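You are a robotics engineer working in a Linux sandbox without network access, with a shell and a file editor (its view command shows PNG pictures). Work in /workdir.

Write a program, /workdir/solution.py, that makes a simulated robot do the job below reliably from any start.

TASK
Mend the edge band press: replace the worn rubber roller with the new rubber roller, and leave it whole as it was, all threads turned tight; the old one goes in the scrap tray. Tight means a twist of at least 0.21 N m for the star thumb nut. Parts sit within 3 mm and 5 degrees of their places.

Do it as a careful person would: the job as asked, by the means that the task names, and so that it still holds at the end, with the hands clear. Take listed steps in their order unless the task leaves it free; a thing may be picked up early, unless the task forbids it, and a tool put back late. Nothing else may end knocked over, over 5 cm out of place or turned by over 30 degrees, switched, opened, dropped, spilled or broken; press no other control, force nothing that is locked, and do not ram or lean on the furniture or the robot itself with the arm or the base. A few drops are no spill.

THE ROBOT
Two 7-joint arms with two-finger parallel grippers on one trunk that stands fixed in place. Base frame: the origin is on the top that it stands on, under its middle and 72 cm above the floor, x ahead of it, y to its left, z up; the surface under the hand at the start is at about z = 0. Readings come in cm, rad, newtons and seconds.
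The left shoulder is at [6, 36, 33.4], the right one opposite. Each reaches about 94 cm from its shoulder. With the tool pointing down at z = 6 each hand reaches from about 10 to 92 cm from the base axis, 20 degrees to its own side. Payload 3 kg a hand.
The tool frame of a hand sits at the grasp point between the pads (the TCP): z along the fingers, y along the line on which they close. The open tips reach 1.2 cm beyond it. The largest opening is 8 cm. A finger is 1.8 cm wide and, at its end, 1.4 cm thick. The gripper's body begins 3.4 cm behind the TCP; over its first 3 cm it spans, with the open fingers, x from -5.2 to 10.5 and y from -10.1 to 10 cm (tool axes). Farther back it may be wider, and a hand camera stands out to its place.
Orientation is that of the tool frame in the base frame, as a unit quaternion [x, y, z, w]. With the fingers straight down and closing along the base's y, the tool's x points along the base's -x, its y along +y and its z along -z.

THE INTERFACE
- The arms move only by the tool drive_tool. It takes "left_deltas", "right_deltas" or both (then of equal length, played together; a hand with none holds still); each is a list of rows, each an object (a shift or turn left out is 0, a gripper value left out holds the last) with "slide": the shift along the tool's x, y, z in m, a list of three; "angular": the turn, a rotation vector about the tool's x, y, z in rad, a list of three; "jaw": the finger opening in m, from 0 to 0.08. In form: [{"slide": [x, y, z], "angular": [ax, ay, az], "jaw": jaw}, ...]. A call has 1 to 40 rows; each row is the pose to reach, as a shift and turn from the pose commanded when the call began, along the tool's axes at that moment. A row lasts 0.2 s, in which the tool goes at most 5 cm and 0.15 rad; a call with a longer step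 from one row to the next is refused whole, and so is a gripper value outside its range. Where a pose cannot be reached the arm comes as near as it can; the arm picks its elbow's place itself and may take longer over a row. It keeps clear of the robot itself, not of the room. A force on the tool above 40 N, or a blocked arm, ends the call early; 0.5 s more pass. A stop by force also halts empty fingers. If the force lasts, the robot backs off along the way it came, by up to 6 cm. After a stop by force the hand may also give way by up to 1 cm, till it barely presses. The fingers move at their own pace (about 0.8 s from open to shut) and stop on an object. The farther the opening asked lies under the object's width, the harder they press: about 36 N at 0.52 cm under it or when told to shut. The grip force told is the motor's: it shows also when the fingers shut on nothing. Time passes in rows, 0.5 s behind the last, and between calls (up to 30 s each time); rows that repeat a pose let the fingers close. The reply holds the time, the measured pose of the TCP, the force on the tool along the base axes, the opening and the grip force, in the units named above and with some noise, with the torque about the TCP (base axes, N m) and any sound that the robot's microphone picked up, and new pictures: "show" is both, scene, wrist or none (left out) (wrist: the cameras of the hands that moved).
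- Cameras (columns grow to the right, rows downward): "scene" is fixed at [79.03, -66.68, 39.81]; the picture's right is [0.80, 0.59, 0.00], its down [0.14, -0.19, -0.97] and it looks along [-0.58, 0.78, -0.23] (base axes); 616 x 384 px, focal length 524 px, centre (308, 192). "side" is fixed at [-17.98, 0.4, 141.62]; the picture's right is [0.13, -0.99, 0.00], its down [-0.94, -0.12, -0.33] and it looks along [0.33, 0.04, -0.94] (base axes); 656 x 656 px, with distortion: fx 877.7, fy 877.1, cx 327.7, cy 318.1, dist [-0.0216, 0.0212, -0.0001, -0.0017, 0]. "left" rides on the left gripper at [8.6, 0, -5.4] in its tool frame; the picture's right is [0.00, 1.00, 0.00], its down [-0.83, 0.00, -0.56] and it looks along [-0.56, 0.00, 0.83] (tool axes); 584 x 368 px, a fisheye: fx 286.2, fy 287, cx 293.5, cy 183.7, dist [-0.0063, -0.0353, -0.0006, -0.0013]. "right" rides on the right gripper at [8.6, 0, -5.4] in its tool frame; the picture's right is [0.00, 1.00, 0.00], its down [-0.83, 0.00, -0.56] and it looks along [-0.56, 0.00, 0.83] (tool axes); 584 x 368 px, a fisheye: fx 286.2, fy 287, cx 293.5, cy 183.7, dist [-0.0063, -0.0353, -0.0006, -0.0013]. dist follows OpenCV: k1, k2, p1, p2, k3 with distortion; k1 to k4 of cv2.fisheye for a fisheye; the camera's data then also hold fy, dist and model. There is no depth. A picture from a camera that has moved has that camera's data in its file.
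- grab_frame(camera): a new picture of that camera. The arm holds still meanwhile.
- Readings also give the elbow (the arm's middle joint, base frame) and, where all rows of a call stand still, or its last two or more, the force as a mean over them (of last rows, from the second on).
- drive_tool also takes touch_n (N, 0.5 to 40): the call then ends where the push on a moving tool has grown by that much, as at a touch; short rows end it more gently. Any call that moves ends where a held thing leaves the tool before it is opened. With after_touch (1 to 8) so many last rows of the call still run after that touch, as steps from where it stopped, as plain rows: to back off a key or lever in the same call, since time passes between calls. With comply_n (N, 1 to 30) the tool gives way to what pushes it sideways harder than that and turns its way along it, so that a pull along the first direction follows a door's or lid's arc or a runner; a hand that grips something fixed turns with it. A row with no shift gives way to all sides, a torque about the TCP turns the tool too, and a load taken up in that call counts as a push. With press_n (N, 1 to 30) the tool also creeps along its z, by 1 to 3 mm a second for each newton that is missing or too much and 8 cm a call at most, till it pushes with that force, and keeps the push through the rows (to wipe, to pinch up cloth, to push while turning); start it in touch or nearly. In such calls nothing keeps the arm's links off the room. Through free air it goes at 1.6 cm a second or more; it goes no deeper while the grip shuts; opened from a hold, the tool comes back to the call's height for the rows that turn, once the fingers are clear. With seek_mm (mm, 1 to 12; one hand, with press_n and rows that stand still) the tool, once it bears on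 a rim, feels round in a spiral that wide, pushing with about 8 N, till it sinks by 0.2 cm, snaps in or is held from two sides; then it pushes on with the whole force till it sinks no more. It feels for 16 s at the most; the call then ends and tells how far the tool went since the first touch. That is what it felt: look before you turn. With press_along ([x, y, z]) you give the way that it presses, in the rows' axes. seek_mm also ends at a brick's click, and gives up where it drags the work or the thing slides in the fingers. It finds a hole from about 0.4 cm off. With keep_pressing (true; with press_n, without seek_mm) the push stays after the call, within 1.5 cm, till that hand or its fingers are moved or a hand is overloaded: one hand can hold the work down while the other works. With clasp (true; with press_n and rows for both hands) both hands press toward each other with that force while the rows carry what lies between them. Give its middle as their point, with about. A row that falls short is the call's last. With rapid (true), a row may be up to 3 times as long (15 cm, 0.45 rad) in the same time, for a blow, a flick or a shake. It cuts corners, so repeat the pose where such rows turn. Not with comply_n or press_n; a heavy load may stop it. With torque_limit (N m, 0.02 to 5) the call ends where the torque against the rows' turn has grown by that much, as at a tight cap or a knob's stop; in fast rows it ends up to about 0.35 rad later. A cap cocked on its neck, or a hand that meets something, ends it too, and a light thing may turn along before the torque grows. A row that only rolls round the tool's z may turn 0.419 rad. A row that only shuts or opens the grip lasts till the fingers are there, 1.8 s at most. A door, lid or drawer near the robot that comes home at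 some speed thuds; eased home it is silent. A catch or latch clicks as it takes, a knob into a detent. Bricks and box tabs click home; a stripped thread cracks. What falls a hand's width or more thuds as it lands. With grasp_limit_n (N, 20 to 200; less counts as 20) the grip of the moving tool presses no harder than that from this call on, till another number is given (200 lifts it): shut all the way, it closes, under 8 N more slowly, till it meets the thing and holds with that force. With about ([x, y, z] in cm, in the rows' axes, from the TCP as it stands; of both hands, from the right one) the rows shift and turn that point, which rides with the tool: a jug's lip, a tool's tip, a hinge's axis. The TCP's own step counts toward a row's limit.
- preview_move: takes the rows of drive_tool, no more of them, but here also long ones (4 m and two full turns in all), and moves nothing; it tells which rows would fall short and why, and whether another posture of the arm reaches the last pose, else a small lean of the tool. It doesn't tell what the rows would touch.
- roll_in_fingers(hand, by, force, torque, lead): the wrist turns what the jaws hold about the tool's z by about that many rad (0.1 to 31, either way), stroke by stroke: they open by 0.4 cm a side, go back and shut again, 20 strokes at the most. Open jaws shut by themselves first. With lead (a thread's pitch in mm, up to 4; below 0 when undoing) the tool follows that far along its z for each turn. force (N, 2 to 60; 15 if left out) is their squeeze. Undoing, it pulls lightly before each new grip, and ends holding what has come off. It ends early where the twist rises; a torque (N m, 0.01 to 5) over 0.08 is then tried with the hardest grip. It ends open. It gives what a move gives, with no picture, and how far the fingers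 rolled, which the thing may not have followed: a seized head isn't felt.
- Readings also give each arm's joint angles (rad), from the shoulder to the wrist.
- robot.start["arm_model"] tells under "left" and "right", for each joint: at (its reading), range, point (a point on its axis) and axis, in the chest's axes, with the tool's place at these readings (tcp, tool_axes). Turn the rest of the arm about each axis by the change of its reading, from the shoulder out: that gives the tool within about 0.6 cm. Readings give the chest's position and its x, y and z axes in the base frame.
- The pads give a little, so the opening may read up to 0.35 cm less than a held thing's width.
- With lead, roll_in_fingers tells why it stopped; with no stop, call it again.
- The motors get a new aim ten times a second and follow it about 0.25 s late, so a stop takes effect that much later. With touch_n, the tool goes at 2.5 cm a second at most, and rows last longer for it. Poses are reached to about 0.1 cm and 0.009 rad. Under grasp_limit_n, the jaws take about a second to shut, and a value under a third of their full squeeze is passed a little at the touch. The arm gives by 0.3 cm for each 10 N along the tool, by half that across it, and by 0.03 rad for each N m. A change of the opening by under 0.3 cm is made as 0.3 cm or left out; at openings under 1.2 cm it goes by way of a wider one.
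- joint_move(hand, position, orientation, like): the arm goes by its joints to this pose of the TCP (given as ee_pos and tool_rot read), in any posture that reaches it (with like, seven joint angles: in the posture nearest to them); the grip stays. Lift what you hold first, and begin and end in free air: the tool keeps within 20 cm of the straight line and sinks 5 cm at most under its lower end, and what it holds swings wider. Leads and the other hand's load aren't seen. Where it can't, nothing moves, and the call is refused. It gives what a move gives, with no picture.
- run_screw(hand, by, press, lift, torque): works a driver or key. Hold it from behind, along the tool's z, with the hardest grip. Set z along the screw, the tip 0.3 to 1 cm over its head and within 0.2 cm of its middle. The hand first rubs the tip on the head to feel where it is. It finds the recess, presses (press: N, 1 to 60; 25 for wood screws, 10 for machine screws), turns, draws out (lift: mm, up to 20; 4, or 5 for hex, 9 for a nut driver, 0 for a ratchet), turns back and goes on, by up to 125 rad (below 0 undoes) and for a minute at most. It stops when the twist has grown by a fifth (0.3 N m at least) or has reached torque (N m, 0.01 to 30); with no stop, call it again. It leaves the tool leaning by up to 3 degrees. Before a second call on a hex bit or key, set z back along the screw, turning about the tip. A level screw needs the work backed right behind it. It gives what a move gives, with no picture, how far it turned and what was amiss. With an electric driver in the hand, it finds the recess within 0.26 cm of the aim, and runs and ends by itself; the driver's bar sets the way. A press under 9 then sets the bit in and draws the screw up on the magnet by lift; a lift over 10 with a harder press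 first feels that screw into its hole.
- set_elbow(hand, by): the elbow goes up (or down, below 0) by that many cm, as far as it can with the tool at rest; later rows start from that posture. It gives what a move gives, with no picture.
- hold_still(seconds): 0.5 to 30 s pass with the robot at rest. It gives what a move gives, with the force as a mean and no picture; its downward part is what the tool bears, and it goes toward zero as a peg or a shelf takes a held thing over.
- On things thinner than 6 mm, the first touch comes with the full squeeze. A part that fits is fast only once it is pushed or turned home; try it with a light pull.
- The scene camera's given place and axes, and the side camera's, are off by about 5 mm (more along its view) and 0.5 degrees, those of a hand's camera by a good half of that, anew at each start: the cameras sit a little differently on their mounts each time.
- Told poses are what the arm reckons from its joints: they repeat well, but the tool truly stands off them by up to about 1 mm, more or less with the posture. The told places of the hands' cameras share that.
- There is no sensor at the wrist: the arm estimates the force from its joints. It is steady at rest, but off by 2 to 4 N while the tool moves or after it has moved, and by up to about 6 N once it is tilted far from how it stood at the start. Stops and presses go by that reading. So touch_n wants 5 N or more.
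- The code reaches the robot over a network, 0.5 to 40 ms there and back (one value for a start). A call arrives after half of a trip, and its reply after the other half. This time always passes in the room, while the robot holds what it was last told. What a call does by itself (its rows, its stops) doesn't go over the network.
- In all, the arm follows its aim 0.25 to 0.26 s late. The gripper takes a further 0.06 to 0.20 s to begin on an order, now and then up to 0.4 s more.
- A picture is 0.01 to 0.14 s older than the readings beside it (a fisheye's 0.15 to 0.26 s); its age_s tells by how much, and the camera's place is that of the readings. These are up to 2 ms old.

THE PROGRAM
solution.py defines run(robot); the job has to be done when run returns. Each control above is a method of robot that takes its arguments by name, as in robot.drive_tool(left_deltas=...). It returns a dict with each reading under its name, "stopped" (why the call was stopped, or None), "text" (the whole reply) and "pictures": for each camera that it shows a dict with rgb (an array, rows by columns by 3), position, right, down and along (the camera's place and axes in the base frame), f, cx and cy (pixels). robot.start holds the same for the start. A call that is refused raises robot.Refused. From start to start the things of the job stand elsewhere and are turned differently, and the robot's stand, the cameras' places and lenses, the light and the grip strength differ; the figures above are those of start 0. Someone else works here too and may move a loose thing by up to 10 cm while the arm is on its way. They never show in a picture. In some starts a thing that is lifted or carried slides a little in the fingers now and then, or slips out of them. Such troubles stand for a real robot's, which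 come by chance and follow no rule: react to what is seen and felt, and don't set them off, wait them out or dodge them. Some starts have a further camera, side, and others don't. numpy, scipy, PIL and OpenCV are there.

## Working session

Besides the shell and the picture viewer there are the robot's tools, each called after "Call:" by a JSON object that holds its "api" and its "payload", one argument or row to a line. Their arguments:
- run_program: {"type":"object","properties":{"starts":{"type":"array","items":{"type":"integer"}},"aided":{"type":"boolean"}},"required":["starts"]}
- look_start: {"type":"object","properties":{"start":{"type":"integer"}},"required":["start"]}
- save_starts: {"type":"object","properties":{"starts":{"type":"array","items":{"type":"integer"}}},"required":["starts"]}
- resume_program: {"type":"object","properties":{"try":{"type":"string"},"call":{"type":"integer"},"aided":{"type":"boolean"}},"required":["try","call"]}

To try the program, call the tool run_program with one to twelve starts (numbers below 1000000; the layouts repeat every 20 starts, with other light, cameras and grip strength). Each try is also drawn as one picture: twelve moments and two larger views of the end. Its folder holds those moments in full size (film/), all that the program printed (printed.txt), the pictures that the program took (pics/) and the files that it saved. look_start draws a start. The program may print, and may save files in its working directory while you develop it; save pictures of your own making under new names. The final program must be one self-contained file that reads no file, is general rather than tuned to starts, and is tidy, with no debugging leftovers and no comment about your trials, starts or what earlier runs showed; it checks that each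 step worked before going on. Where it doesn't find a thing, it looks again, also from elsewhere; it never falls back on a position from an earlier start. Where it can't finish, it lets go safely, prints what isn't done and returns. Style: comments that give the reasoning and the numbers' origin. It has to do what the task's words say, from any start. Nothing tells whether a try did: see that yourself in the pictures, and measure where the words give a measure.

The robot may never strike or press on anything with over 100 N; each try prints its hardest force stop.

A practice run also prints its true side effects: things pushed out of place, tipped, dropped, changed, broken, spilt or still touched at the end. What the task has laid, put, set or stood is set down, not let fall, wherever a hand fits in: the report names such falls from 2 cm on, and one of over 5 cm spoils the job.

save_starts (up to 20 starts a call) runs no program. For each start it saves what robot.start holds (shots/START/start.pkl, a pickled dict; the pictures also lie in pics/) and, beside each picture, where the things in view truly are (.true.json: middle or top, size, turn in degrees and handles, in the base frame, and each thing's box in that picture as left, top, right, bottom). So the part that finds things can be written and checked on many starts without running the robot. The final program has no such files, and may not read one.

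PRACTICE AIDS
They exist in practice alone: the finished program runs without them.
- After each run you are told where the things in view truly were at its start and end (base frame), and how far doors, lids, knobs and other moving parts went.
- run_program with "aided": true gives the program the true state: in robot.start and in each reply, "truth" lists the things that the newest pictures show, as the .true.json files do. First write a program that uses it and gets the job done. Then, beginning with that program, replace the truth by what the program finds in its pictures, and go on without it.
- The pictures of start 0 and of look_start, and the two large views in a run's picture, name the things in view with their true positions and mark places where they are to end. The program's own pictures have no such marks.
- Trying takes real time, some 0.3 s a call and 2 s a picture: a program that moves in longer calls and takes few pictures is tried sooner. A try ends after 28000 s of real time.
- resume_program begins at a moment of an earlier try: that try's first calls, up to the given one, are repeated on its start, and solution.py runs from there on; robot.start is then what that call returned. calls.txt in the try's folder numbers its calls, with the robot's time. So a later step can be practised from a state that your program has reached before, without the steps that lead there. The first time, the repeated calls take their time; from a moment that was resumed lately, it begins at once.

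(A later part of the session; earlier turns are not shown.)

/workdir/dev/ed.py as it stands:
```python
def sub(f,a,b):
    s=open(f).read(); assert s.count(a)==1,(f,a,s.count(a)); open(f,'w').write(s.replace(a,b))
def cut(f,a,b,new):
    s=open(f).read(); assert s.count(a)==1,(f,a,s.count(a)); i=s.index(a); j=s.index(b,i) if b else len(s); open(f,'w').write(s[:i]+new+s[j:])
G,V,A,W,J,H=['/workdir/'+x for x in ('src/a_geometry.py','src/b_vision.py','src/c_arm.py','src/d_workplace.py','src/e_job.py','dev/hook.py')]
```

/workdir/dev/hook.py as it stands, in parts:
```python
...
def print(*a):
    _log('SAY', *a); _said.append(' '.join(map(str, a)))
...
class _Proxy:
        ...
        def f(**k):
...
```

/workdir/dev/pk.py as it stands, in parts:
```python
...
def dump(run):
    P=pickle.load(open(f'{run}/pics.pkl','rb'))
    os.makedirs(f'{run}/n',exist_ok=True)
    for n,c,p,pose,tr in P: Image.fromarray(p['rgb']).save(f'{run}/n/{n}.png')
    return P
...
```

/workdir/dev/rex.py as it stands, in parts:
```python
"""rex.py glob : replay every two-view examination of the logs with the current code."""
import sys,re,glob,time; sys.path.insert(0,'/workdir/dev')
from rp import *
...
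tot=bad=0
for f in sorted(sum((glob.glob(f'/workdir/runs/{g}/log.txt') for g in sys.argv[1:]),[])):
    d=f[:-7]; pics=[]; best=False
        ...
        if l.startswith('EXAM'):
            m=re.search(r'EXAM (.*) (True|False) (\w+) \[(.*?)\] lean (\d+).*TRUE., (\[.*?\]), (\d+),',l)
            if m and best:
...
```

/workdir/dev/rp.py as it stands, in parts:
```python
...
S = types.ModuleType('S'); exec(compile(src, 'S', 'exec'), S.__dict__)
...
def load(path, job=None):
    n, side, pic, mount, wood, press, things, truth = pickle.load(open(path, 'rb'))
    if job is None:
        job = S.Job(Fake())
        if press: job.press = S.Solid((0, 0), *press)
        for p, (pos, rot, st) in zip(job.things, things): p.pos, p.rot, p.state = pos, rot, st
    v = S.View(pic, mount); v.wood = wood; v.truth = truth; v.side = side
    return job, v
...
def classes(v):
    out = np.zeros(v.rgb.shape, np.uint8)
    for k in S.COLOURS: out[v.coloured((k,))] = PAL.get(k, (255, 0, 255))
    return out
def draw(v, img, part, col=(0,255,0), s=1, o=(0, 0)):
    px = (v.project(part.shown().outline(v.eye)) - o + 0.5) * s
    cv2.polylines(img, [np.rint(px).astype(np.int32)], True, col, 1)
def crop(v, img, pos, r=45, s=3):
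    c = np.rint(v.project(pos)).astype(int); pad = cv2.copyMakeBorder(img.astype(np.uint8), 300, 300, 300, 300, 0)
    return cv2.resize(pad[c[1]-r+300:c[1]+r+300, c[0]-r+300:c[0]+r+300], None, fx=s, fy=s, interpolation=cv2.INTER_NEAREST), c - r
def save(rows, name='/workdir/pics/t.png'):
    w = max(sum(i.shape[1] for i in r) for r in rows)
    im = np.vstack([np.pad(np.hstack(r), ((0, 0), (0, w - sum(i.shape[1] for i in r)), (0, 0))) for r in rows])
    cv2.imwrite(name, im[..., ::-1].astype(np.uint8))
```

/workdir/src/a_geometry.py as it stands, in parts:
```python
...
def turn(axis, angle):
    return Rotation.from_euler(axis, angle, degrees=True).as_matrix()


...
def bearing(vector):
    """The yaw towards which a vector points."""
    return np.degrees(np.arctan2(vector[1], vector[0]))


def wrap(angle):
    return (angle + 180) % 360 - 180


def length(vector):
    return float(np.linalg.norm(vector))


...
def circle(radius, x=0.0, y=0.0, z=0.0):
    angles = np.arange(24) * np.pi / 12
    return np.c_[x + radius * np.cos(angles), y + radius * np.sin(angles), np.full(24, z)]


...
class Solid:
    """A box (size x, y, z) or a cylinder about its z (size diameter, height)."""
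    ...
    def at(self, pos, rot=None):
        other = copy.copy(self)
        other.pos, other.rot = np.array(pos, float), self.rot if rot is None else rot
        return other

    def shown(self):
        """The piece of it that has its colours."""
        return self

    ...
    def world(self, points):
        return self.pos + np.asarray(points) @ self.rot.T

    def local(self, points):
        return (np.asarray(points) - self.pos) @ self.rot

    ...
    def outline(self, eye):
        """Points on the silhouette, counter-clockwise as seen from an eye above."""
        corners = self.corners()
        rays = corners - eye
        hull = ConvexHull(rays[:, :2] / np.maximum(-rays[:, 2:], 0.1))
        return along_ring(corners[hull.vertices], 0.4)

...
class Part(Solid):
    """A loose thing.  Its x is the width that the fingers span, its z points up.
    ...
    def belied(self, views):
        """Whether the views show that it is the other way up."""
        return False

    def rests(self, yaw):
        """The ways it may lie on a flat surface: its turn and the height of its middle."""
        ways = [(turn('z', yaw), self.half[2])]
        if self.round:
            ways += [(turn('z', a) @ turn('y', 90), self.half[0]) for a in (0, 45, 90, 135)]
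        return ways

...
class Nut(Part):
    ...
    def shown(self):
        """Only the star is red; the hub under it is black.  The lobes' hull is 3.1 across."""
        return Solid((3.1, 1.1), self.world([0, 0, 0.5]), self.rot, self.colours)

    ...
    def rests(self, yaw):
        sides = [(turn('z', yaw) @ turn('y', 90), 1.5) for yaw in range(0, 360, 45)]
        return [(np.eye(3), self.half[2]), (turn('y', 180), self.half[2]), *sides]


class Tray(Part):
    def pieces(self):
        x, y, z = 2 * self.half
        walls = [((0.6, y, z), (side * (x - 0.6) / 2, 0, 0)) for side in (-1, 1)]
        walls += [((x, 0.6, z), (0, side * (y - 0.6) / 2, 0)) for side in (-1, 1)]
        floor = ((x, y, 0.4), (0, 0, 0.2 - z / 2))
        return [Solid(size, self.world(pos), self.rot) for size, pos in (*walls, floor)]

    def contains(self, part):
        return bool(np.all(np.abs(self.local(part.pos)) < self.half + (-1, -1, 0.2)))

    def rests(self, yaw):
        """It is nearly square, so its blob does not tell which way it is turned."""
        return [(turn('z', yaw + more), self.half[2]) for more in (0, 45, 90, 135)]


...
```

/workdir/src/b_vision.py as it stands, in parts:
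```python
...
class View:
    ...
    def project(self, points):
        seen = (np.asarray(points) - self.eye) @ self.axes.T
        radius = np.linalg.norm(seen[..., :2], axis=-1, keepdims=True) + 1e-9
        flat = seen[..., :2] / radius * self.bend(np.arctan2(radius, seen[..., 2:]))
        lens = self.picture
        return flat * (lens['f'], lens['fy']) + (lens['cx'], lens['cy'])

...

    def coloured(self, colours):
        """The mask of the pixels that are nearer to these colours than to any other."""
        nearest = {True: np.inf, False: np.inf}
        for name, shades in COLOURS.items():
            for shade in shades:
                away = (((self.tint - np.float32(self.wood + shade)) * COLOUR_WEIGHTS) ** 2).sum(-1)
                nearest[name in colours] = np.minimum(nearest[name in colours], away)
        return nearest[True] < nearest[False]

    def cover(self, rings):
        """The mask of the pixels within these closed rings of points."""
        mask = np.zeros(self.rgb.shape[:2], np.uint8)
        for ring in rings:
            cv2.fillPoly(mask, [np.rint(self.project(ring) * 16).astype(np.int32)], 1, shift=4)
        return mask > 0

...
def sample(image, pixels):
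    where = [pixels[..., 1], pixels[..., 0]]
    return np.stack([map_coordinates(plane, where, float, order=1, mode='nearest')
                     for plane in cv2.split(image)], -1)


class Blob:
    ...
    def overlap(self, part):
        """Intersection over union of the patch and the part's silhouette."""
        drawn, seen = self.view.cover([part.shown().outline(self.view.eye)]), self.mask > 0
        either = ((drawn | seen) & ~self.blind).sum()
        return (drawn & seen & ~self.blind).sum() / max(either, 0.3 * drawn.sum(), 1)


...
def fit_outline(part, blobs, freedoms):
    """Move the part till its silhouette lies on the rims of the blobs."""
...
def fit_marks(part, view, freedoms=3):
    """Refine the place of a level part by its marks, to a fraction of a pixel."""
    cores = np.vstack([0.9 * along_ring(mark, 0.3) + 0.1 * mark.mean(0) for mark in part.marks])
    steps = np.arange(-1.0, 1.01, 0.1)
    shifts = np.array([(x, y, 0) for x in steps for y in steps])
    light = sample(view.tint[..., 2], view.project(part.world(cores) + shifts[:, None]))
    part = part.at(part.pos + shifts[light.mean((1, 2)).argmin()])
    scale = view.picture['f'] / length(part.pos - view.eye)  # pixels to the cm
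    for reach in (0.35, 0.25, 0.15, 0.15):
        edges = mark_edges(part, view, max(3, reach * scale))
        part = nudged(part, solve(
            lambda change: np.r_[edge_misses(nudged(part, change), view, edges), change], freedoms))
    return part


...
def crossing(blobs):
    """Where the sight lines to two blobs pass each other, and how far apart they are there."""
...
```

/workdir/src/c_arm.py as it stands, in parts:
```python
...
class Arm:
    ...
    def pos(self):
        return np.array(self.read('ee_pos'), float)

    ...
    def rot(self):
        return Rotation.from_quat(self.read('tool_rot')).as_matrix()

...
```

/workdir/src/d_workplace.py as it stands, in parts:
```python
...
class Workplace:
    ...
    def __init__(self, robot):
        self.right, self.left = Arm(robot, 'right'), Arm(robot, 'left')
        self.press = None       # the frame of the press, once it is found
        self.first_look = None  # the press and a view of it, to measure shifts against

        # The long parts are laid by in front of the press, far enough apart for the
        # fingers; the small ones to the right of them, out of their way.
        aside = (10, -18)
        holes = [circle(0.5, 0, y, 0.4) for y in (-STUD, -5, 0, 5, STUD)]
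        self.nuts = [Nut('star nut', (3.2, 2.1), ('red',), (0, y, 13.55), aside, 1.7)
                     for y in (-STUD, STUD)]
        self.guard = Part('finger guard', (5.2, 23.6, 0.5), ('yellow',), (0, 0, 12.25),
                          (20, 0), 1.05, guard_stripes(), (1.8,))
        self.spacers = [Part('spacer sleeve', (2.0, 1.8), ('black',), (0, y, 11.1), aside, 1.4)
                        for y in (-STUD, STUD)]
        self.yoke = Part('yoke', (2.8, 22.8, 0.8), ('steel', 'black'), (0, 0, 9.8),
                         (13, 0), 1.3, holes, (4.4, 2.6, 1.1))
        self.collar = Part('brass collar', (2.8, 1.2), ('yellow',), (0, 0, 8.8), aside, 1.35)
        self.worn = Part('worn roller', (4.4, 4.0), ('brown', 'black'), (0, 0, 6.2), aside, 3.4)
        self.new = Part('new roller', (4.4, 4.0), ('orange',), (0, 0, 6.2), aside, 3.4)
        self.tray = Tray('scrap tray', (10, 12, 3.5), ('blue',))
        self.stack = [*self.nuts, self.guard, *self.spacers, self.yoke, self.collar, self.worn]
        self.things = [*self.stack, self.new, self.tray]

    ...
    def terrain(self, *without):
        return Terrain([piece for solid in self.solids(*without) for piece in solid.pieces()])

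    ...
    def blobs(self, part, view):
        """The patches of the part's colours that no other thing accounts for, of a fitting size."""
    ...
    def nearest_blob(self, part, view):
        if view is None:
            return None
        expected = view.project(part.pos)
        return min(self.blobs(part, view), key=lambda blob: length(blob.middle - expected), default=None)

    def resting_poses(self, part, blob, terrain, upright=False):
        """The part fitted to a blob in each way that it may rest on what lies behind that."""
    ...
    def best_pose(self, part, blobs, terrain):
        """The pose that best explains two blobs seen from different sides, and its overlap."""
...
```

```bash
cd /workdir; cat dev/rp.py; cat dev/hook.py; cat dev/st2.sh; cat dev/st.sh; nproc; time python dev/rex.py '025_*' '026_start7[012]'
```

```text
"""Offline replay helpers: load saved views into a Job."""
import pickle, sys, glob, types, numpy as np, cv2
src = ''.join(open(f).read() for f in sorted(glob.glob('/workdir/src/*.py')))
S = types.ModuleType('S'); exec(compile(src, 'S', 'exec'), S.__dict__)
class Fake:
    start = pickle.load(open('/workdir/shots/0/start.pkl', 'rb'))
def load(path, job=None):
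    n, side, pic, mount, wood, press, things, truth = pickle.load(open(path, 'rb'))
    if job is None:
        job = S.Job(Fake())
        if press: job.press = S.Solid((0, 0), *press)
        for p, (pos, rot, st) in zip(job.things, things): p.pos, p.rot, p.state = pos, rot, st
    v = S.View(pic, mount); v.wood = wood; v.truth = truth; v.side = side
    return job, v
PAL = dict(wood=(200,170,120), red=(255,0,0), orange=(255,130,0), yellow=(255,255,0), green=(0,170,0), blue=(0,0,255), brown=(110,50,20), steel=(200,200,220), black=(0,0,0))
def classes(v):
    out = np.zeros(v.rgb.shape, np.uint8)
    for k in S.COLOURS: out[v.coloured((k,))] = PAL.get(k, (255, 0, 255))
    return out
def draw(v, img, part, col=(0,255,0), s=1, o=(0, 0)):
    px = (v.project(part.shown().outline(v.eye)) - o + 0.5) * s
    cv2.polylines(img, [np.rint(px).astype(np.int32)], True, col, 1)
def crop(v, img, pos, r=45, s=3):
    c = np.rint(v.project(pos)).astype(int); pad = cv2.copyMakeBorder(img.astype(np.uint8), 300, 300, 300, 300, 0)
    return cv2.resize(pad[c[1]-r+300:c[1]+r+300, c[0]-r+300:c[0]+r+300], None, fx=s, fy=s, interpolation=cv2.INTER_NEAREST), c - r
def save(rows, name='/workdir/pics/t.png'):
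    w = max(sum(i.shape[1] for i in r) for r in rows)
    im = np.vstack([np.pad(np.hstack(r), ((0, 0), (0, w - sum(i.shape[1] for i in r)), (0, 0))) for r in rows])
    cv2.imwrite(name, im[..., ::-1].astype(np.uint8))


# ===================== development hook (not part of the final program)
import pickle as _pk, time as _time, traceback as _tb, builtins as _bi
_LOG = open('log.txt', 'w')
def _log(*a): _bi.print(*a, file=_LOG, flush=True)
_said = []
def print(*a):
    _log('SAY', *a); _said.append(' '.join(map(str, a)))
_NAMES = {'star nut': 'star thumb nut', 'yoke': 'roller yoke', 'worn roller': 'worn rubber roller', 'new roller': 'new rubber roller'}
class _Proxy:
    def __init__(s, r): s.r, s.start, s.Refused, s.n, s.truth, s.t = r, r.start, r.Refused, 0, None, 0
    def __getattr__(s, name):
        def f(**k):
            s.n += 1
            try: r = getattr(s.r, name)(**k)
            except s.r.Refused as e:
                _log(s.n, name, 'REFUSED', e); raise
            s.text = r['text']
            h = k.get('hand') or ('left' if 'left_deltas' in k else 'right')
            if name == 'grab_frame':
                s.truth = r.get('truth'); _log(s.n, 'pic', k['camera'])
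            elif name == 'hold_still': pass
            elif name == 'preview_move':
                if 'short' in r['text']: _log(s.n, 'preview', r['text'].split('(', 1)[1][:110])
            else:
                s.t = r['time']; R = Rotation.from_quat(r[h + '_tool_rot']).as_matrix()
                rows = k.get(h + '_deltas', [])
                _log(s.n, 't%.0f' % s.t, name[:5], h[0], len(rows), 'T' if 'touch_n' in k else '', r[h + '_ee_pos'], 'yaw %.2f z(%.3f %.3f)' % (heading(R), R[0, 2], R[1, 2]),
                     'F', r[h + '_force'], 'gap', r[h + '_finger_gap'], 'q', r[h + '_joint angles'][::6], 'el', [round(x) for x in r[h + '_elbow']], (r['stopped'] or '')[-150:-45].split('hand): ')[-1][:60] if name == 'drive_tool' else (r['stopped'], r.get('fingers rolled')), r.get('heard') or '')
            return r
        return f
def _true(px, part, near=None):
    c = [t for t in px.truth or [] if t['name'] == _NAMES.get(part.name, part.name) and 'centre' in t]
    return min(c, key=lambda t: length(np.array(t['centre']) - (part.pos if near is None else near)), default=None)
def _wrap(cls, name, after):
    old = getattr(cls, name)
    def new(self, *a, **k):
        r = old(self, *a, **k); after(self, r, *a); return r
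    setattr(cls, name, new)
_run = run
def run(robot):
    px = _Proxy(robot); J = []
    def keep(job, view, arm, *a):
        if view is None: return _log('NOVIEW', np.round(a[0], 1), round(heading(a[1])))
        _pk.dump((px.n, arm.side, view.picture, arm.mount, view.wood, None if job.press is None else (job.press.pos, job.press.rot),
                  [(p.pos, p.rot, p.state) for p in job.things], px.truth), open('v%04d.pkl' % px.n, 'wb'))
    _wrap(Workplace, 'view_from', keep)
    def ex(job, r, part):
        t = _true(px, part)
        _log('EXAM', part.name, r, part.state, np.round(part.pos, 2), 'lean %.0f yaw %.2f' % (part.lean(), heading(part.rot)), t and ('TRUE', t['centre'], t['tilt'], t['yaw'], 'err', np.round(part.pos - t['centre'], 2)))
    _wrap(Workplace, 'examine', ex)
    _wrap(Workplace, 'set_press', lambda job, r, p: _log('PRESS', np.round(p.pos[:2], 3), round(heading(p.rot), 3), np.round(job.right.mount[:3], 2), np.round(np.degrees(job.right.mount[3:]), 2)))
    _wrap(Workplace, 'best_pose', lambda job, r, *a: _log('BEST', round(r[0], 2), r[2]))
    old = Job.persist; oldr = Job.recover
    def recover(job, m):
        if 'short' in str(m) or 'stopped' in str(m): _log('TEXT', px.text[:900].replace('\n', ' | '))
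        return oldr(job, m)
    Job.recover = recover
    def persist(job, step, *a):
        _log('STEP', px.n, 't%.0f' % px.t, step.__name__, *[p.name for p in a]); J[:] = [job]
        return old(job, step, *a)
    Job.persist = persist
    def inhand(job, tag):
        for arm in (job.right, job.left):
            if arm.load and 'truth' in robot.start:
                px.grab_frame(camera=arm.side); c = arm.carried(); t = _true(px, arm.part, c.pos)
                if t: _log('INHAND', tag, arm.part.name, np.round((np.array(t['centre']) - c.pos) @ arm.rot, 2), 'tilt', t['tilt'])
    _wrap(Job, 'lower_onto_pegs', lambda job, r, pos, *a: _log('LOWER', job.right.part.name, r, np.round(job.right.pos - pos, 2)))
    _wrap(Workplace, 'feel_yoke', lambda job, r: _log('FEELYOKE', r, job.yoke.state, np.round(job.yoke.pos, 2), round(job.yoke.lean())))
    def before(name):
        old = getattr(Job, name)
        def new(job, *a, **k):
            if name == 'release': inhand(job, name)
            return old(job, *a, **k)
        setattr(Job, name, new)
    before('release')
    _wrap(Job, 'drag_out', lambda job, r, p: _log('DRAGGED', p.name, np.round(p.pos, 1), r))
    _wrap(Job, 'hand_over', lambda job, r, a: _log('HANDED', r.side))
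    _wrap(Arm, 'seek', lambda arm, r: _log('SEEK', arm.pos))
    job_inhand[:] = [inhand]
    if '_extra' in globals(): _extra(px, J)
    try: _run(px)
    except Exception:
        _log(_tb.format_exc()); _bi.print(_tb.format_exc()[-700:])
    _bi.print(len(_said), 'messages; last:', _said[-1][:150] if _said else '')
job_inhand = []
#!/bin/sh
# st2.sh NNN : each drop with what was seen next
for d in /workdir/runs/$1_start*; do echo "== $(basename $d)"; python - $d/log.txt <<'PY'
import sys,re
out='';step=''
for l in open(sys.argv[1]):
    if l.startswith('STEP'):
        if out: print(step,out)
        out='';step=' '.join(l.split()[3:5])[:16]+':'; on=False
    elif l.startswith('DROP'): out+=' D%s'%l.split()[-1].strip('[]'); on=True
    elif l.startswith('SAY Try'):
        if not ('slipped' in l and re.search(r' D[\d.]+$',out)): out+=' <'+l[21:60].strip()+'>'; on=True
    elif l.startswith('SAY'): out+=' '+l[4:70].strip()
    elif l.startswith('DRAGGED'): out+=' drag'
    elif l.startswith('FEELYOKE') and on: out+=' feel:'+''.join(x[0] for x in l.split()[1:3])
    elif l.startswith('EXAM') and on:
        m=re.search(r'EXAM (\w+).* (True|False) (\w+) .*lean (\d+).*TRUE., \[.*?, ([\d.]+)\], (\d+),.*array\(\[(.*)\]\)',l)
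        if m:
            e=sum(float(x)**2 for x in m[7].split(','))**.5
            out+=' '+(m[1][:2]+':' if m[1] not in step and m[1][:4] not in step else '')+(m[3][0] if m[2]=='True' else '?')+('' if abs((int(m[4])-int(m[6])+90)%180-90)<20 else f'({m[4]}/{m[6]})')+('' if e<0.5 else '!%.1f'%e)
        else: out+=' ??'
if out: print(step,out)
PY
done
#!/bin/sh
# st.sh NNN : notable lines of a batch
for d in /workdir/runs/$1_start*; do echo "== $(basename $d) $(grep -c . $d/log.txt) lines, $(grep -o ' t[0-9]* ' $d/log.txt | tail -1)"; grep -E "^(SAY|DROP|DRAGGED|HANDED|FEELYOKE|Traceback)" $d/log.txt | grep -v "slipped out.*XX" | cut -c1-${2:-110} | sed 's/SAY Trying again, as /  ~/' | uniq -c | sed 's/^ *1 //'; done
2
025_start63 437 spacer sleeve [ 12.1 -22.9   2.7] 0 | old 0.1 90 askew | new 0.1 89 level 0.87 BAD
025_start66 344 spacer sleeve [ 19.9 -16.1   2.7] 0 | old 0.1 90 askew | new 0.1 89 level 0.79 BAD
025_start67 507 spacer sleeve [ 22.8 -28.7   2.7] 0 | old 0.2 90 askew | new 0.2 89 level 0.87 BAD
025_start67 519 spacer sleeve [ 13.1 -29.    2.7] 0 | old 0.2 90 askew | new 0.2 89 level 0.83 BAD
025_start67 610 spacer sleeve [ 22.8 -28.7   2.7] 0 | old 0.2 90 askew | new 0.2 89 level 0.75 BAD
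025_start68 318 spacer sleeve [ 10.9 -28.2   2.7] 0 | old 0.2 39 askew | new 0.2 39 askew 0.85 BAD
025_start69 438 spacer sleeve [ 14.9 -19.    2.7] 0 | old 0.2 90 askew | new 0.2 89 level 0.66 BAD
026_start70 291 brass collar [ 0.  -0.   8.8] 0 | old 0.3 23 askew | new 0.0 0 level 1.02 
026_start70 318 brass collar [ 0.  -0.   8.8] 0 | old 0.1 44 askew | new 0.0 0 level 1.01 
026_start70 383 brass collar [ 0.  -0.   8.8] 0 | old 0.2 33 askew | new 0.0 0 level 1.01 
026_start70 410 brass collar [0.  0.1 8.8] 0 | old 0.2 49 askew | new 0.1 0 level 1.01 
026_start70 437 brass collar [0.  0.1 8.8] 0 | old 0.2 40 askew | new 0.1 0 level 1.00 
026_start70 464 brass collar [0.  0.1 8.8] 0 | old 0.3 21 askew | new 0.1 0 level 1.01 
026_start71 111 star nut [-0.   9.8 14.3] 0 | old 1.1 90 askew | new 0.4 15 askew 0.81 
026_start72 80 star nut [ 0.  -9.8 14.3] 0 | old 0.6 0 level | new 0.4 17 askew 0.82 
026_start72 325 brass collar [-0.   0.   8.8] 0 | old 0.3 29 askew | new 0.1 0 level 0.99 
026_start72 1151 star nut [ 0.1  9.8 14.3] 0 | old 1.2 90 askew | new 0.4 17 askew 0.81 
026_start72 1176 star nut [  8.1 -19.9   3.1] 47 | old 0.4 47 level | new 0.4 46 level 0.99 BAD
026_start72 1235 star nut [  7.3 -21.1   3.1] 47 | old 0.4 47 level | new 0.4 46 level 0.96 BAD
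026_start72 1365 star nut [  9.9 -21.3   3.1] 48 | old 0.5 48 level | new 0.5 47 level 0.98 BAD
026_start72 1426 star nut [  7.3 -21.1   3.1] 47 | old 0.3 47 level | new 0.3 46 level 0.93 BAD
026_start72 1460 star nut [ 1.3  9.7 14.3] 110 | old 0.4 20 askew | new 0.4 20 level 0.89 BAD
12 of 114
real	7m0.307s
user	7m0.576s
sys	0m3.488s
```

```bash
cd /workdir; cat > dev/sp.py <<'EOF'
import sys,re,glob; sys.path.insert(0,'/workdir/dev')
from rp import *
cases=[('025_start63',437),('025_start66',344),('025_start67',507),('025_start67',519),('025_start68',318),('025_start69',438)]
rows=[]
for run,n in cases:
    d=f'/workdir/runs/{run}/'
    ns=sorted(int(f[-8:-4]) for f in glob.glob(d+'v*.pkl')); i=ns.index(n)
    job,v2=load(d+'v%04d.pkl'%n); _,v1=load(d+'v%04d.pkl'%ns[i-1])
    row=[]
    t=[t for t in v2.truth if t['name']=='spacer sleeve']
    p=None
    for l in open(d+'log.txt'):
        if l.startswith(str(n)+' pic'): on=True
        if l.startswith('EXAM') and locals().get('on'):
            m=re.search(r'\[(.*?)\]',l); old=np.array(m[1].split(),float); break
    on=False
    p=min(job.spacers,key=lambda q:S.length(q.pos-old)); print(run,n,p.state,p.pos.round(1),old)
    for v in (v1,v2):
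        a,o=crop(v,v.rgb,old,28,3); b,_=crop(v,classes(v),old,28,3)
        draw(v,b,p.at(np.r_[old[:2],2.7],np.eye(3)),(0,255,0),3,o)
        row+=[a,b]
    rows.append(row)
rows=[rows[0]+rows[1],rows[2]+rows[3],rows[4]+rows[5]]
save(rows)
EOF
python dev/sp.py
```

```text
025_start63 437 level [35.1 -5.   2.7] [35.13 -5.01  2.8 ]
025_start66 344 level [42.9  2.1  2.7] [42.93  2.07  2.8 ]
025_start67 507 level [ 50.5 -25.9   2.7] [ 50.48 -25.83   2.8 ]
025_start67 519 level [ 40.8 -26.1   2.7] [ 40.78 -26.17   2.8 ]
025_start68 318 askew [ 38.8 -14.7   3.9] [ 38.99 -14.97   2.7 ]
025_start69 438 level [38.  -0.8  2.7] [38.01 -0.7   2.8 ]
```

View /workdir/pics/t.png

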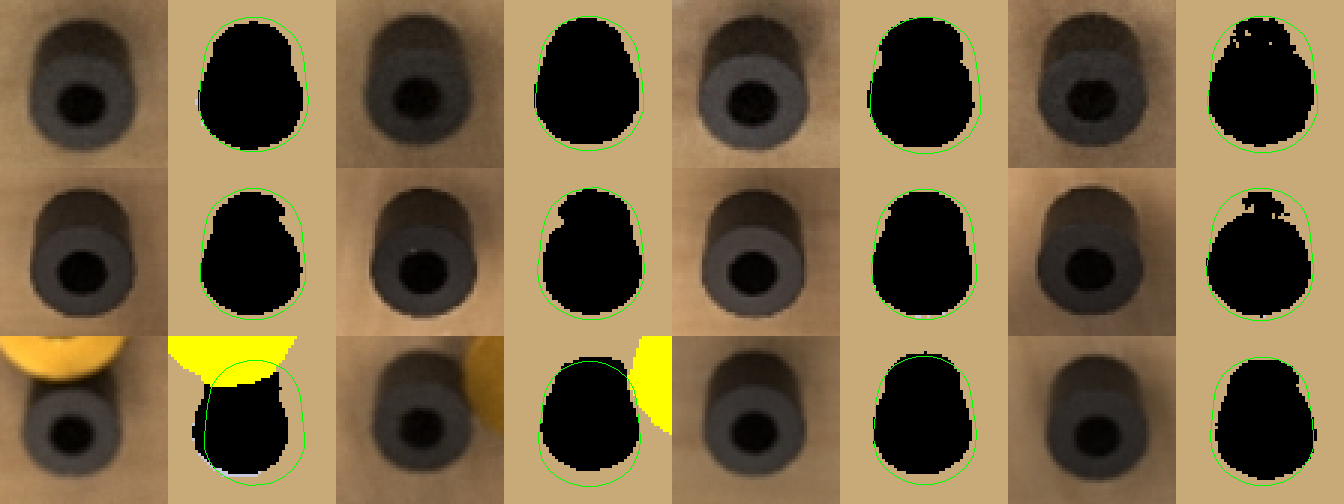

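```bash
cd /workdir; cat > dev/nutv.py <<'EOF'
import sys,re,glob; sys.path.insert(0,'/workdir/dev')
from rp import *
import pickle
# collect all examinations (one or two views) into an index
idx=[]
for f in sorted(sum((glob.glob(f'/workdir/runs/{g}/log.txt') for g in ('024_*','025_*','026_*')),[])):
    d=f[:-7]; pics=[]; best=False
    have={int(x[-8:-4]) for x in glob.glob(d+'v*.pkl')}
    for l in open(f):
        if ' pic ' in l and l.split()[0].isdigit() and int(l.split()[0]) in have: pics.append(int(l.split()[0]))
        if l.startswith('BEST'): best=True
        if l.startswith('EXAM'):
            m=re.search(r'EXAM (.*) (True|False) (\w+) \[(.*?)\] lean (\d+).*TRUE., (\[.*?\]), (\d+),',l)
            if m: idx.append(dict(d=d,pics=pics[-2:] if best else pics[-1:],name=m[1],ok=m[2]=='True',state=m[3],old=np.array(m[4].split(),float),lean=int(m[5]),true=np.array(eval(m[6])),tilt=int(m[7])))
            best=False
pickle.dump(idx,open('/workdir/dev/idx.pkl','wb'))
from collections import Counter
print(Counter((e['name'],len(e['pics']),round(e['tilt']/15)*15) for e in idx if e['name'] in('star nut','spacer sleeve')))
sel=[e for e in idx if e['name']=='star nut' and 35<e['tilt']<60 and e['true'][2]<4][:4]+[e for e in idx if e['name']=='star nut' and e['tilt']<5 and len(e['pics'])==2 and e['true'][2]<4][:4]+[e for e in idx if e['name']=='star nut' and e['tilt']>160 and len(e['pics'])==2][:2]+[e for e in idx if e['name']=='star nut' and 60<e['tilt']<160 and len(e['pics'])==2][:2]
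tiles=[]
for e in sel:
    for n in (e['pics']*2)[:2]:
        job,v=load(e['d']+'v%04d.pkl'%n); a,o=crop(v,v.rgb,e['true'],40,2); a=a.copy()
        cv2.putText(a,str(e['tilt']),(3,14),0,0.5,(255,255,255),1); tiles.append(a)
save([tiles[i:i+8] for i in range(0,len(tiles),8)])
EOF
python dev/nutv.py
```

```text
Counter({('spacer sleeve', 2, 0): 48, ('star nut', 1, 0): 36, ('spacer sleeve', 1, 0): 32, ('star nut', 2, 0): 27, ('spacer sleeve', 2, 90): 16, ('star nut', 2, 180): 10, ('star nut', 2, 90): 8, ('star nut', 2, 45): 5, ('spacer sleeve', 2, 180): 4, ('star nut', 1, 180): 2, ('star nut', 1, 150): 2, ('spacer sleeve', 1, 90): 1, ('star nut', 1, 90): 1, ('star nut', 2, 105): 1, ('star nut', 2, 15): 1, ('star nut', 2, 30): 1})
```

View /workdir/pics/t.png

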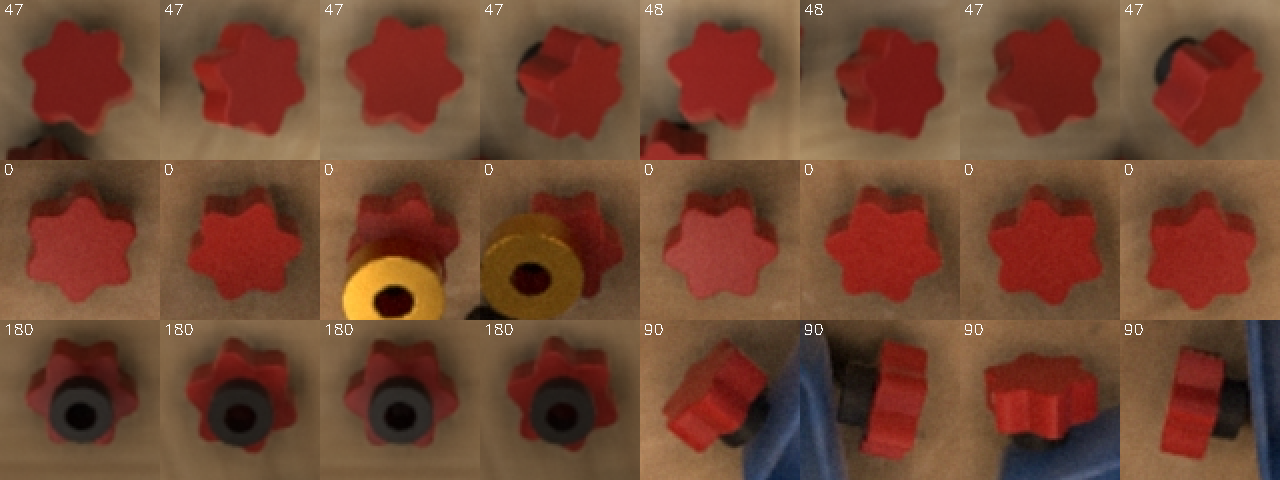

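```bash
cd /workdir; cat > /tmp/e11.py <<'EOF'
import sys; sys.path.insert(0,'/workdir/dev')
from ed import *
sub(G,'''        return False

    def rests(self, yaw):
        """The ways''','''        return False

    def confirmed(self, view):
        """Whether more than its outline shows in a view that it lies so."""
        return False

    def rests(self, yaw):
        """The ways''')
sub(G,'''        sides = [(turn('z', yaw) @ turn('y', 90), 1.5) for yaw in range(0, 360, 45)]
''','''        """It can also lean on its hub and two lobes, or lie on the lobes alone."""
        sides = [(turn('z', yaw) @ turn('y', lean), height)
                 for yaw in range(0, 360, 45) for lean, height in ((47, 1.3), (90, 1.5))]
''')
sub(G,'''class Tray(Part):''','''class Sleeve(Part):
    def confirmed(self, view):
        """Its outline is much the same however it lies, but its bore is darker than its end."""
        bore, end = (np.median(view.light(self.world(circle(radius, z=self.half[2]))))
                     for radius in (0.15, 0.7))
        return bore < end - 0.4


class Tray(Part):''')
sub(V,'''    def coloured(self, colours):''','''    def light(self, points):
        """The logarithm of the brightness at these points."""
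        return sample(self.tint[..., 2], self.project(points))[..., 0]

    def coloured(self, colours):''')
sub(V,'''    light = sample(view.tint[..., 2], view.project(part.world(cores) + shifts[:, None]))
    part = part.at(part.pos + shifts[light.mean((1, 2)).argmin()])''','''    part = part.at(part.pos + shifts[view.light(part.world(cores) + shifts[:, None]).mean(1).argmin()])''')
sub(V,'''        """Intersection over union of the patch and the part's silhouette."""
''','''        """Intersection over union of the patch and the part's silhouette, and a bit more if confirmed."""
''')
sub(V,'''        return (drawn & seen & ~self.blind).sum() / max(either, 0.3 * drawn.sum(), 1)''','''        share = (drawn & seen & ~self.blind).sum() / max(either, 0.3 * drawn.sum(), 1)
        return share + 0.15 * part.confirmed(self.view)''')
sub(W,'''self.spacers = [Part('spacer sleeve', (2.0, 1.8), ('black',), (0, y, 11.1), aside, 1.4)''','''self.spacers = [Sleeve('spacer sleeve', (2.0, 1.8), ('black',), (0, y, 11.1), aside, 1.4)''')
EOF
python /tmp/e11.py
cat > dev/rex2.py <<'EOF'
"""rex2.py name : replay indexed two-view examinations of one kind of part, listing option scores."""
import sys,pickle; sys.path.insert(0,'/workdir/dev')
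from rp import *
np.set_printoptions(precision=1,suppress=True)
idx=[e for e in pickle.load(open('/workdir/dev/idx.pkl','rb')) if sys.argv[1] in e['name'] and len(e['pics'])==2]
bad=0
for e in idx:
    _,v1=load(e['d']+'v%04d.pkl'%e['pics'][0]); job,v2=load(e['d']+'v%04d.pkl'%e['pics'][1])
    p=min((q for q in job.things if q.name==e['name']),key=lambda q:S.length(q.pos-e['old']))
    if v1.side=='left': job.arm_for=lambda pos:job.left
    T=job.terrain(p); b=job.nearest_blob(p,v1); pairs=[[b,s] for s in job.blobs(p,v2)] if b else []
    if not pairs: print(e['d'][14:],e['pics'],'no pairs'); continue
    bl=min(pairs,key=lambda q:S.crossing(q)[1])
    sc,pose,st=job.best_pose(p,bl,T); lean=pose.lean(); tilt=e['tilt']
    dl=abs(lean-tilt) if 'nut' in p.name else abs(min(lean,180-lean)-min(tilt,180-tilt))
    err=S.length(pose.pos-e['true']); isbad=dl>20 or err>0.6 or sc<0.6; bad+=isbad
    if isbad or (len(sys.argv)>2 and 30<tilt<60): print(e['d'][14:],e['pics'],job.press.local(e['true']),'true',tilt,'got %.0f err %.1f'%(lean,err),st,'%.2f'%sc,'BAD'*isbad,flush=True)
print(bad,'of',len(idx))
EOF
(python dev/rex2.py nut v > /tmp/nut.txt 2>&1 &) ; timeout 570 python dev/rex2.py spacer; cat /tmp/nut.txt
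```

```text
Traceback (most recent call last):
  File "/workdir/dev/rex2.py", line 17, in <module>
    if isbad or (len(sys.argv)>2 and 30<tilt<60): print(e['d'][14:],e['pics'],job.press.local(e['true']),'true',tilt,'got %.0f err %.1f'%(lean,err),st,'%.2f'%sc,'BAD'*isbad,flush=True)
                                                                                                                                                                 ~~~~~^~~~~~
TypeError: can't multiply sequence by non-int of type 'numpy.bool'Traceback (most recent call last):
  File "/workdir/dev/rex2.py", line 17, in <module>
    if isbad or (len(sys.argv)>2 and 30<tilt<60): print(e['d'][14:],e['pics'],job.press.local(e['true']),'true',tilt,'got %.0f err %.1f'%(lean,err),st,'%.2f'%sc,'BAD'*isbad,flush=True)
                                                                                                                                                                 ~~~~~^~~~~~
TypeError: can't multiply sequence by non-int of type 'numpy.bool'
```

```bash
cd /workdir; sed -i "s/'BAD'\*isbad/'BAD'*int(isbad)/" dev/rex2.py
(python dev/rex2.py nut v > /tmp/nut.txt 2>&1 &) ; timeout 570 python dev/rex2.py spacer; sleep 60; cat /tmp/nut.txt
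```

```text
025_start68/ [314, 318] [ 10.9 -28.2   2.7] true 0 got 39 err 0.2 askew 1.00 BAD
026_start70/ [221, 225] [ 0.1  9.9 11.1] true 0 got 90 err 0.2 level 0.97 BAD
026_start72/ [217, 221] [ 0.1  9.8 11.1] true 0 got 90 err 0.2 level 0.96 BAD
026_start72/ [1024, 1028] [ 0.1  9.8 11.1] true 0 got 90 err 0.2 level 0.96 BAD
026_start73/ [672, 676] [  8.1 -23.    2.7] true 0 got 90 err 0.2 level 0.90 BAD
026_start74/ [589, 593] [-0.   9.8 11.1] true 0 got 90 err 0.2 level 0.96 BAD
6 of 68
024_start26/ [107, 111] [ 11.8 -12.5   2.9] true 0 got 47 err 0.4 level 0.93 BAD
024_start26/ [571, 575] [ 16.1 -19.2   2.9] true 0 got 76 err 1.1 askew 0.75 BAD
024_start26/ [1037, 1041] [ 15.5 -19.3   2.9] true 0 got 47 err 0.3 level 0.96 BAD
024_start27/ [848, 852] [10.1 -4.4  2.9] true 0 got 47 err 0.4 level 0.91 BAD
024_start27/ [921, 925] [ 12.2 -17.8   2.9] true 0 got 47 err 0.4 level 0.94 BAD
```

```bash
cd /workdir; cat /tmp/nut.txt | tail -n +6; grep -nE "^(STEP|SAY|EXAM|DROP|LOWER)" runs/026_start72/log.txt | sed -n '/^1[0-9][0-9][0-9]/p' | cut -c1-170 | tail -32
```

```text
026_start70/ [76, 80] [-0.  -9.7 14.3] true 0 got 47 err 0.8 level 0.91 BAD
1001:EXAM star nut True level [35.75 -7.2   2.85] lean 0 yaw -3.59 ('TRUE', [35.9, -6.9, 3.1], 47, 172.0, 'err', array([-0.15, -0.3 , -0.25]))
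1012:LOWER star nut True [ 0.11 -0.03  0.06]
1022:LOWER star nut False [-0.07 -0.29 -0.01]
1032:LOWER star nut True [ 0.88  0.73 -0.89]
1033:SAY Trying again, as the star nut did not go on.
1057:EXAM star nut True level [34.88 -8.05  2.85] lean 0 yaw 0.36 ('TRUE', [35.2, -8.1, 3.1], 47, 78.0, 'err', array([-0.32,  0.05, -0.25]))
1069:LOWER star nut True [-0.01  0.01  0.23]
1079:SAY Trying again, as the star nut slipped out of the fingers.
1087:EXAM star nut False askew [28.32 22.75 13.55] lean 1 yaw 173.25 ('TRUE', [48.7, 22.5, 2.9], 180, -75.0, 'err', array([-20.38,   0.25,  10.65]))
1096:EXAM star nut True askew [48.74 22.45  2.85] lean 180 yaw -0.54 ('TRUE', [48.7, 22.5, 2.9], 180, -75.0, 'err', array([ 0.04, -0.05, -0.05]))
1105:EXAM star nut True askew [48.71 22.42  2.85] lean 180 yaw -3.78 ('TRUE', [48.7, 22.5, 2.9], 180, -75.0, 'err', array([ 0.01, -0.08, -0.05]))
1110:SAY Trying again, as something is in the way of the fingers at the star nut.
1124:EXAM star nut True askew [48.69 22.46  2.85] lean 180 yaw -9.50 ('TRUE', [48.7, 22.5, 2.9], 180, -75.0, 'err', array([-0.01, -0.04, -0.05]))
1144:EXAM star nut True askew [ 36.37 -10.99   2.85] lean 180 yaw -12.44 ('TRUE', [36.4, -11.0, 2.9], 180, -43.0, 'err', array([-0.03,  0.01, -0.05]))
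1165:EXAM star nut True level [37.77 -8.68  2.85] lean 0 yaw -0.91 ('TRUE', [37.8, -8.3, 3.1], 48, 117.0, 'err', array([-0.03, -0.38, -0.25]))
1177:LOWER star nut True [ 0.01 -0.03  0.23]
1188:LOWER star nut False [-0.06 -0.02  0.25]
1199:LOWER star nut False [-0.06 -0.01  0.26]
1200:SAY Trying again, as the star nut did not go on.
1223:EXAM star nut True level [34.89 -8.03  2.85] lean 0 yaw 1.90 ('TRUE', [35.1, -8.1, 3.1], 47, -10.0, 'err', array([-0.21,  0.07, -0.25]))
1237:SAY Trying again, as the star nut slipped out of the fingers.
1251:EXAM star nut True askew [29.2 22.7 14. ] lean 90 yaw -3.15 ('TRUE', [29.0, 22.7, 14.3], 110, -52.0, 'err', array([ 0.2,  0. , -0.3]))
1272:EXAM star nut True askew [33.86 -7.81  2.92] lean 45 yaw -9.01 ('TRUE', [33.9, -7.8, 3.1], 47, -140.0, 'err', array([-0.04, -0.01, -0.18]))
1293:EXAM star nut True level [35.3  -7.96  2.85] lean 0 yaw -3.71 ('TRUE', [35.3, -7.9, 2.9], 0, -6.0, 'err', array([ 0.  , -0.06, -0.05]))
1304:LOWER star nut True [ 0.12  0.11 -0.01]
1318:STEP 1533 t2473 put_on star nut
1326:EXAM star nut True level [39.73 -4.86  2.85] lean 0 yaw 3.82 ('TRUE', [39.8, -4.9, 2.9], 0, -145.0, 'err', array([-0.07,  0.04, -0.05]))
1338:LOWER star nut True [0.08 0.09 0.09]
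1352:STEP 1571 t2605 inspect
1363:EXAM scrap tray True level [ 28.68 -19.18   3.55] lean 0 yaw -0.04 ('TRUE', [28.9, -19.1, 3.6], 0, -90.0, 'err', array([-0.22, -0.08, -0.05]))
1366:EXAM worn roller True level [ 28.37 -19.18   4.2 ] lean 0 yaw -0.86 ('TRUE', [28.7, -19.1, 4.2], 0, -100.0, 'err', array([-0.33, -0.08,  0.  ]))
1373:SAY The press is mended, and the worn roller is in the scrap tray.
```

```bash
cd /workdir; pkill -f rex2.py; cat > dev/nut2.py <<'EOF'
import sys,pickle; sys.path.insert(0,'/workdir/dev')
from rp import *
np.set_printoptions(precision=2,suppress=True)
idx=[e for e in pickle.load(open('/workdir/dev/idx.pkl','rb')) if 'nut' in e['name'] and len(e['pics'])==2 and e['tilt']<60]
k=int(sys.argv[1])
def hub(nut,view):
    h=view.cover([S.Solid((1.6,1.0),nut.world([0,0,-0.55]),nut.rot).outline(view.eye)])
    if nut.rot[:,2]@(view.eye-nut.pos)>0: h&=~view.cover([nut.shown().outline(view.eye)])
    return int(h.sum()), round(float(view.black[h].mean()),2) if h.any() else 0
for e in idx[k::2]:
    _,v1=load(e['d']+'v%04d.pkl'%e['pics'][0]); job,v2=load(e['d']+'v%04d.pkl'%e['pics'][1])
    p=min((q for q in job.things if q.name==e['name']),key=lambda q:S.length(q.pos-e['old']))
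    if v1.side=='left': job.arm_for=lambda pos:job.left
    T=job.terrain(p); b=job.nearest_blob(p,v1); pairs=[[b,s] for s in job.blobs(p,v2)] if b else []
    if not pairs: continue
    for v in (v1,v2): v.black=v.coloured(('black',))
    bl=min(pairs,key=lambda q:S.crossing(q)[1]); res={}
    p.rests=lambda yaw:[(np.eye(3),1.05)]+[(S.turn('z',y)@S.turn('y',47),1.3) for y in range(0,360,45)]
    for pose in job.resting_poses(p,bl[0],T):
        o=S.fit_outline(pose,bl[1:],2)
        r=((bl[0].overlap(pose)+bl[1].overlap(o))/2,S.length(o.pos-pose.pos),hub(pose,v1),hub(o,v2))
        key=pose.lean()>20
        if r[1]<0.5 and r[0]>res.get(key,(0,))[0]: res[key]=r
    u,t=res.get(False,(0,0,0,0)),res.get(True,(0,0,0,0))
    print(e['d'][14:-1],e['pics'][1],v1.side[0],'z%.1f'%e['true'][2],e['tilt'],'dyaw %.0f'%abs(S.wrap(S.bearing(v1.eye-e['true'])-S.bearing(v2.eye-e['true']))),'up %.2f d%.2f'%u[:2],'tilt %.2f d%.2f'%t[:2],t[2],t[3],'diff %.3f'%(t[0]-u[0]),flush=True)
EOF
(python dev/nut2.py 0 > /tmp/a.txt 2>&1 &); python dev/nut2.py 1; sleep 10; cat /tmp/a.txt
```

```text
024_start26 575 r z2.9 0 dyaw 71 up 0.51 d0.14 tilt 0.63 d0.29 (309, 0.0) (66, 0.0) diff 0.126
024_start26 1159 r z2.9 0 dyaw 79 up 0.92 d0.02 tilt 0.91 d0.07 (0, 0) (0, 0) diff -0.008
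024_start27 925 r z2.9 0 dyaw 72 up 0.87 d0.08 tilt 0.87 d0.08 (14, 0.0) (0, 0) diff 0.001
024_start36 1002 r z2.9 0 dyaw 55 up 0.91 d0.01 tilt 0.90 d0.04 (8, 0.0) (0, 0) diff -0.008
024_start41 924 r z2.9 0 dyaw 76 up 0.91 d0.06 tilt 0.90 d0.13 (0, 0) (0, 0) diff -0.003
026_start70 80 r z14.3 0 dyaw 75 up 0.00 d0.00 tilt 0.84 d0.48 (0, 0) (189, 0.0) diff 0.843
026_start70 1092 r z2.9 0 dyaw 70 up 0.92 d0.06 tilt 0.92 d0.11 (0, 0) (0, 0) diff -0.007
026_start71 794 r z2.9 0 dyaw 78 up 0.89 d0.06 tilt 0.90 d0.08 (0, 0) (7, 0.0) diff 0.004
026_start72 1151 r z14.3 0 dyaw 73 up 0.00 d0.00 tilt 0.00 d0.00 0 0 diff 0.000
026_start72 1235 r z3.1 47 dyaw 73 up 0.89 d0.10 tilt 0.92 d0.11 (0, 0) (17, 0.0) diff 0.027
026_start72 1426 r z3.1 47 dyaw 74 up 0.86 d0.13 tilt 0.91 d0.07 (0, 0) (226, 0.34) diff 0.048
026_start72 1508 r z2.9 0 dyaw 78 up 0.91 d0.07 tilt 0.90 d0.05 (0, 0) (0, 0) diff -0.000
026_start74 130 r z14.3 0 dyaw 76 up 0.00 d0.00 tilt 0.00 d0.00 0 0 diff 0.000
026_start74 741 r z2.9 0 dyaw 77 up 0.91 d0.06 tilt 0.92 d0.02 (0, 0) (0, 0) diff 0.006
026_start75 140 r z14.3 0 dyaw 73 up 0.00 d0.00 tilt 0.00 d0.00 0 0 diff 0.000
026_start75 731 r z14.3 0 dyaw 73 up 0.00 d0.00 tilt 0.00 d0.00 0 0 diff 0.000
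026_start75 830 r z2.9 0 dyaw 76 up 0.91 d0.03 tilt 0.92 d0.05 (0, 0) (5, 0.0) diff 0.000
024_start26 111 r z2.9 0 dyaw 74 up 0.86 d0.08 tilt 0.86 d0.07 (44, 0.0) (0, 0) diff 0.002
024_start26 1041 r z2.9 0 dyaw 73 up 0.89 d0.02 tilt 0.89 d0.06 (0, 0) (17, 0.0) diff 0.001
024_start27 852 r z2.9 0 dyaw 75 up 0.84 d0.05 tilt 0.84 d0.05 (0, 0) (0, 0) diff 0.009
024_start36 893 r z2.9 0 dyaw 70 up 0.90 d0.03 tilt 0.90 d0.06 (26, 0.0) (0, 0) diff -0.003
024_start41 131 r z2.9 0 dyaw 71 up 0.91 d0.07 tilt 0.90 d0.10 (13, 0.0) (0, 0) diff -0.012
024_start43 111 r z2.9 0 dyaw 68 up 0.90 d0.04 tilt 0.89 d0.05 (0, 0) (21, 0.0) diff -0.011
026_start70 137 r z14.3 0 dyaw 74 up 0.00 d0.00 tilt 0.00 d0.00 0 0 diff 0.000
026_start71 111 r z14.3 0 dyaw 76 up 0.00 d0.00 tilt 0.00 d0.00 0 0 diff 0.000
026_start72 80 r z14.3 0 dyaw 74 up 0.00 d0.00 tilt 0.00 d0.00 0 0 diff 0.000
026_start72 1176 r z3.1 47 dyaw 64 up 0.92 d0.06 tilt 0.93 d0.04 (0, 0) (11, 0.0) diff 0.010
026_start72 1365 r z3.1 48 dyaw 66 up 0.91 d0.08 tilt 0.92 d0.06 (0, 0) (13, 0.0) diff 0.015
026_start72 1484 r z3.1 47 dyaw 74 up 0.74 d0.06 tilt 0.93 d0.11 (358, 0.61) (253, 0.51) diff 0.198
026_start73 111 r z14.3 0 dyaw 76 up 0.00 d0.00 tilt 0.00 d0.00 0 0 diff 0.000
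026_start74 717 r z14.7 18 dyaw 72 up 0.00 d0.00 tilt 0.86 d0.49 (0, 0) (147, 0.0) diff 0.856
026_start75 81 r z14.3 0 dyaw 75 up 0.00 d0.00 tilt 0.84 d0.47 (0, 0) (179, 0.0) diff 0.843
026_start75 701 r z2.9 0 dyaw 74 up 0.90 d0.03 tilt 0.91 d0.08 (0, 0) (0, 0) diff 0.001
026_start75 804 r z14.3 27 dyaw 76 up 0.00 d0.00 tilt 0.78 d0.44 (110, 0.0) (281, 0.0) diff 0.784
```

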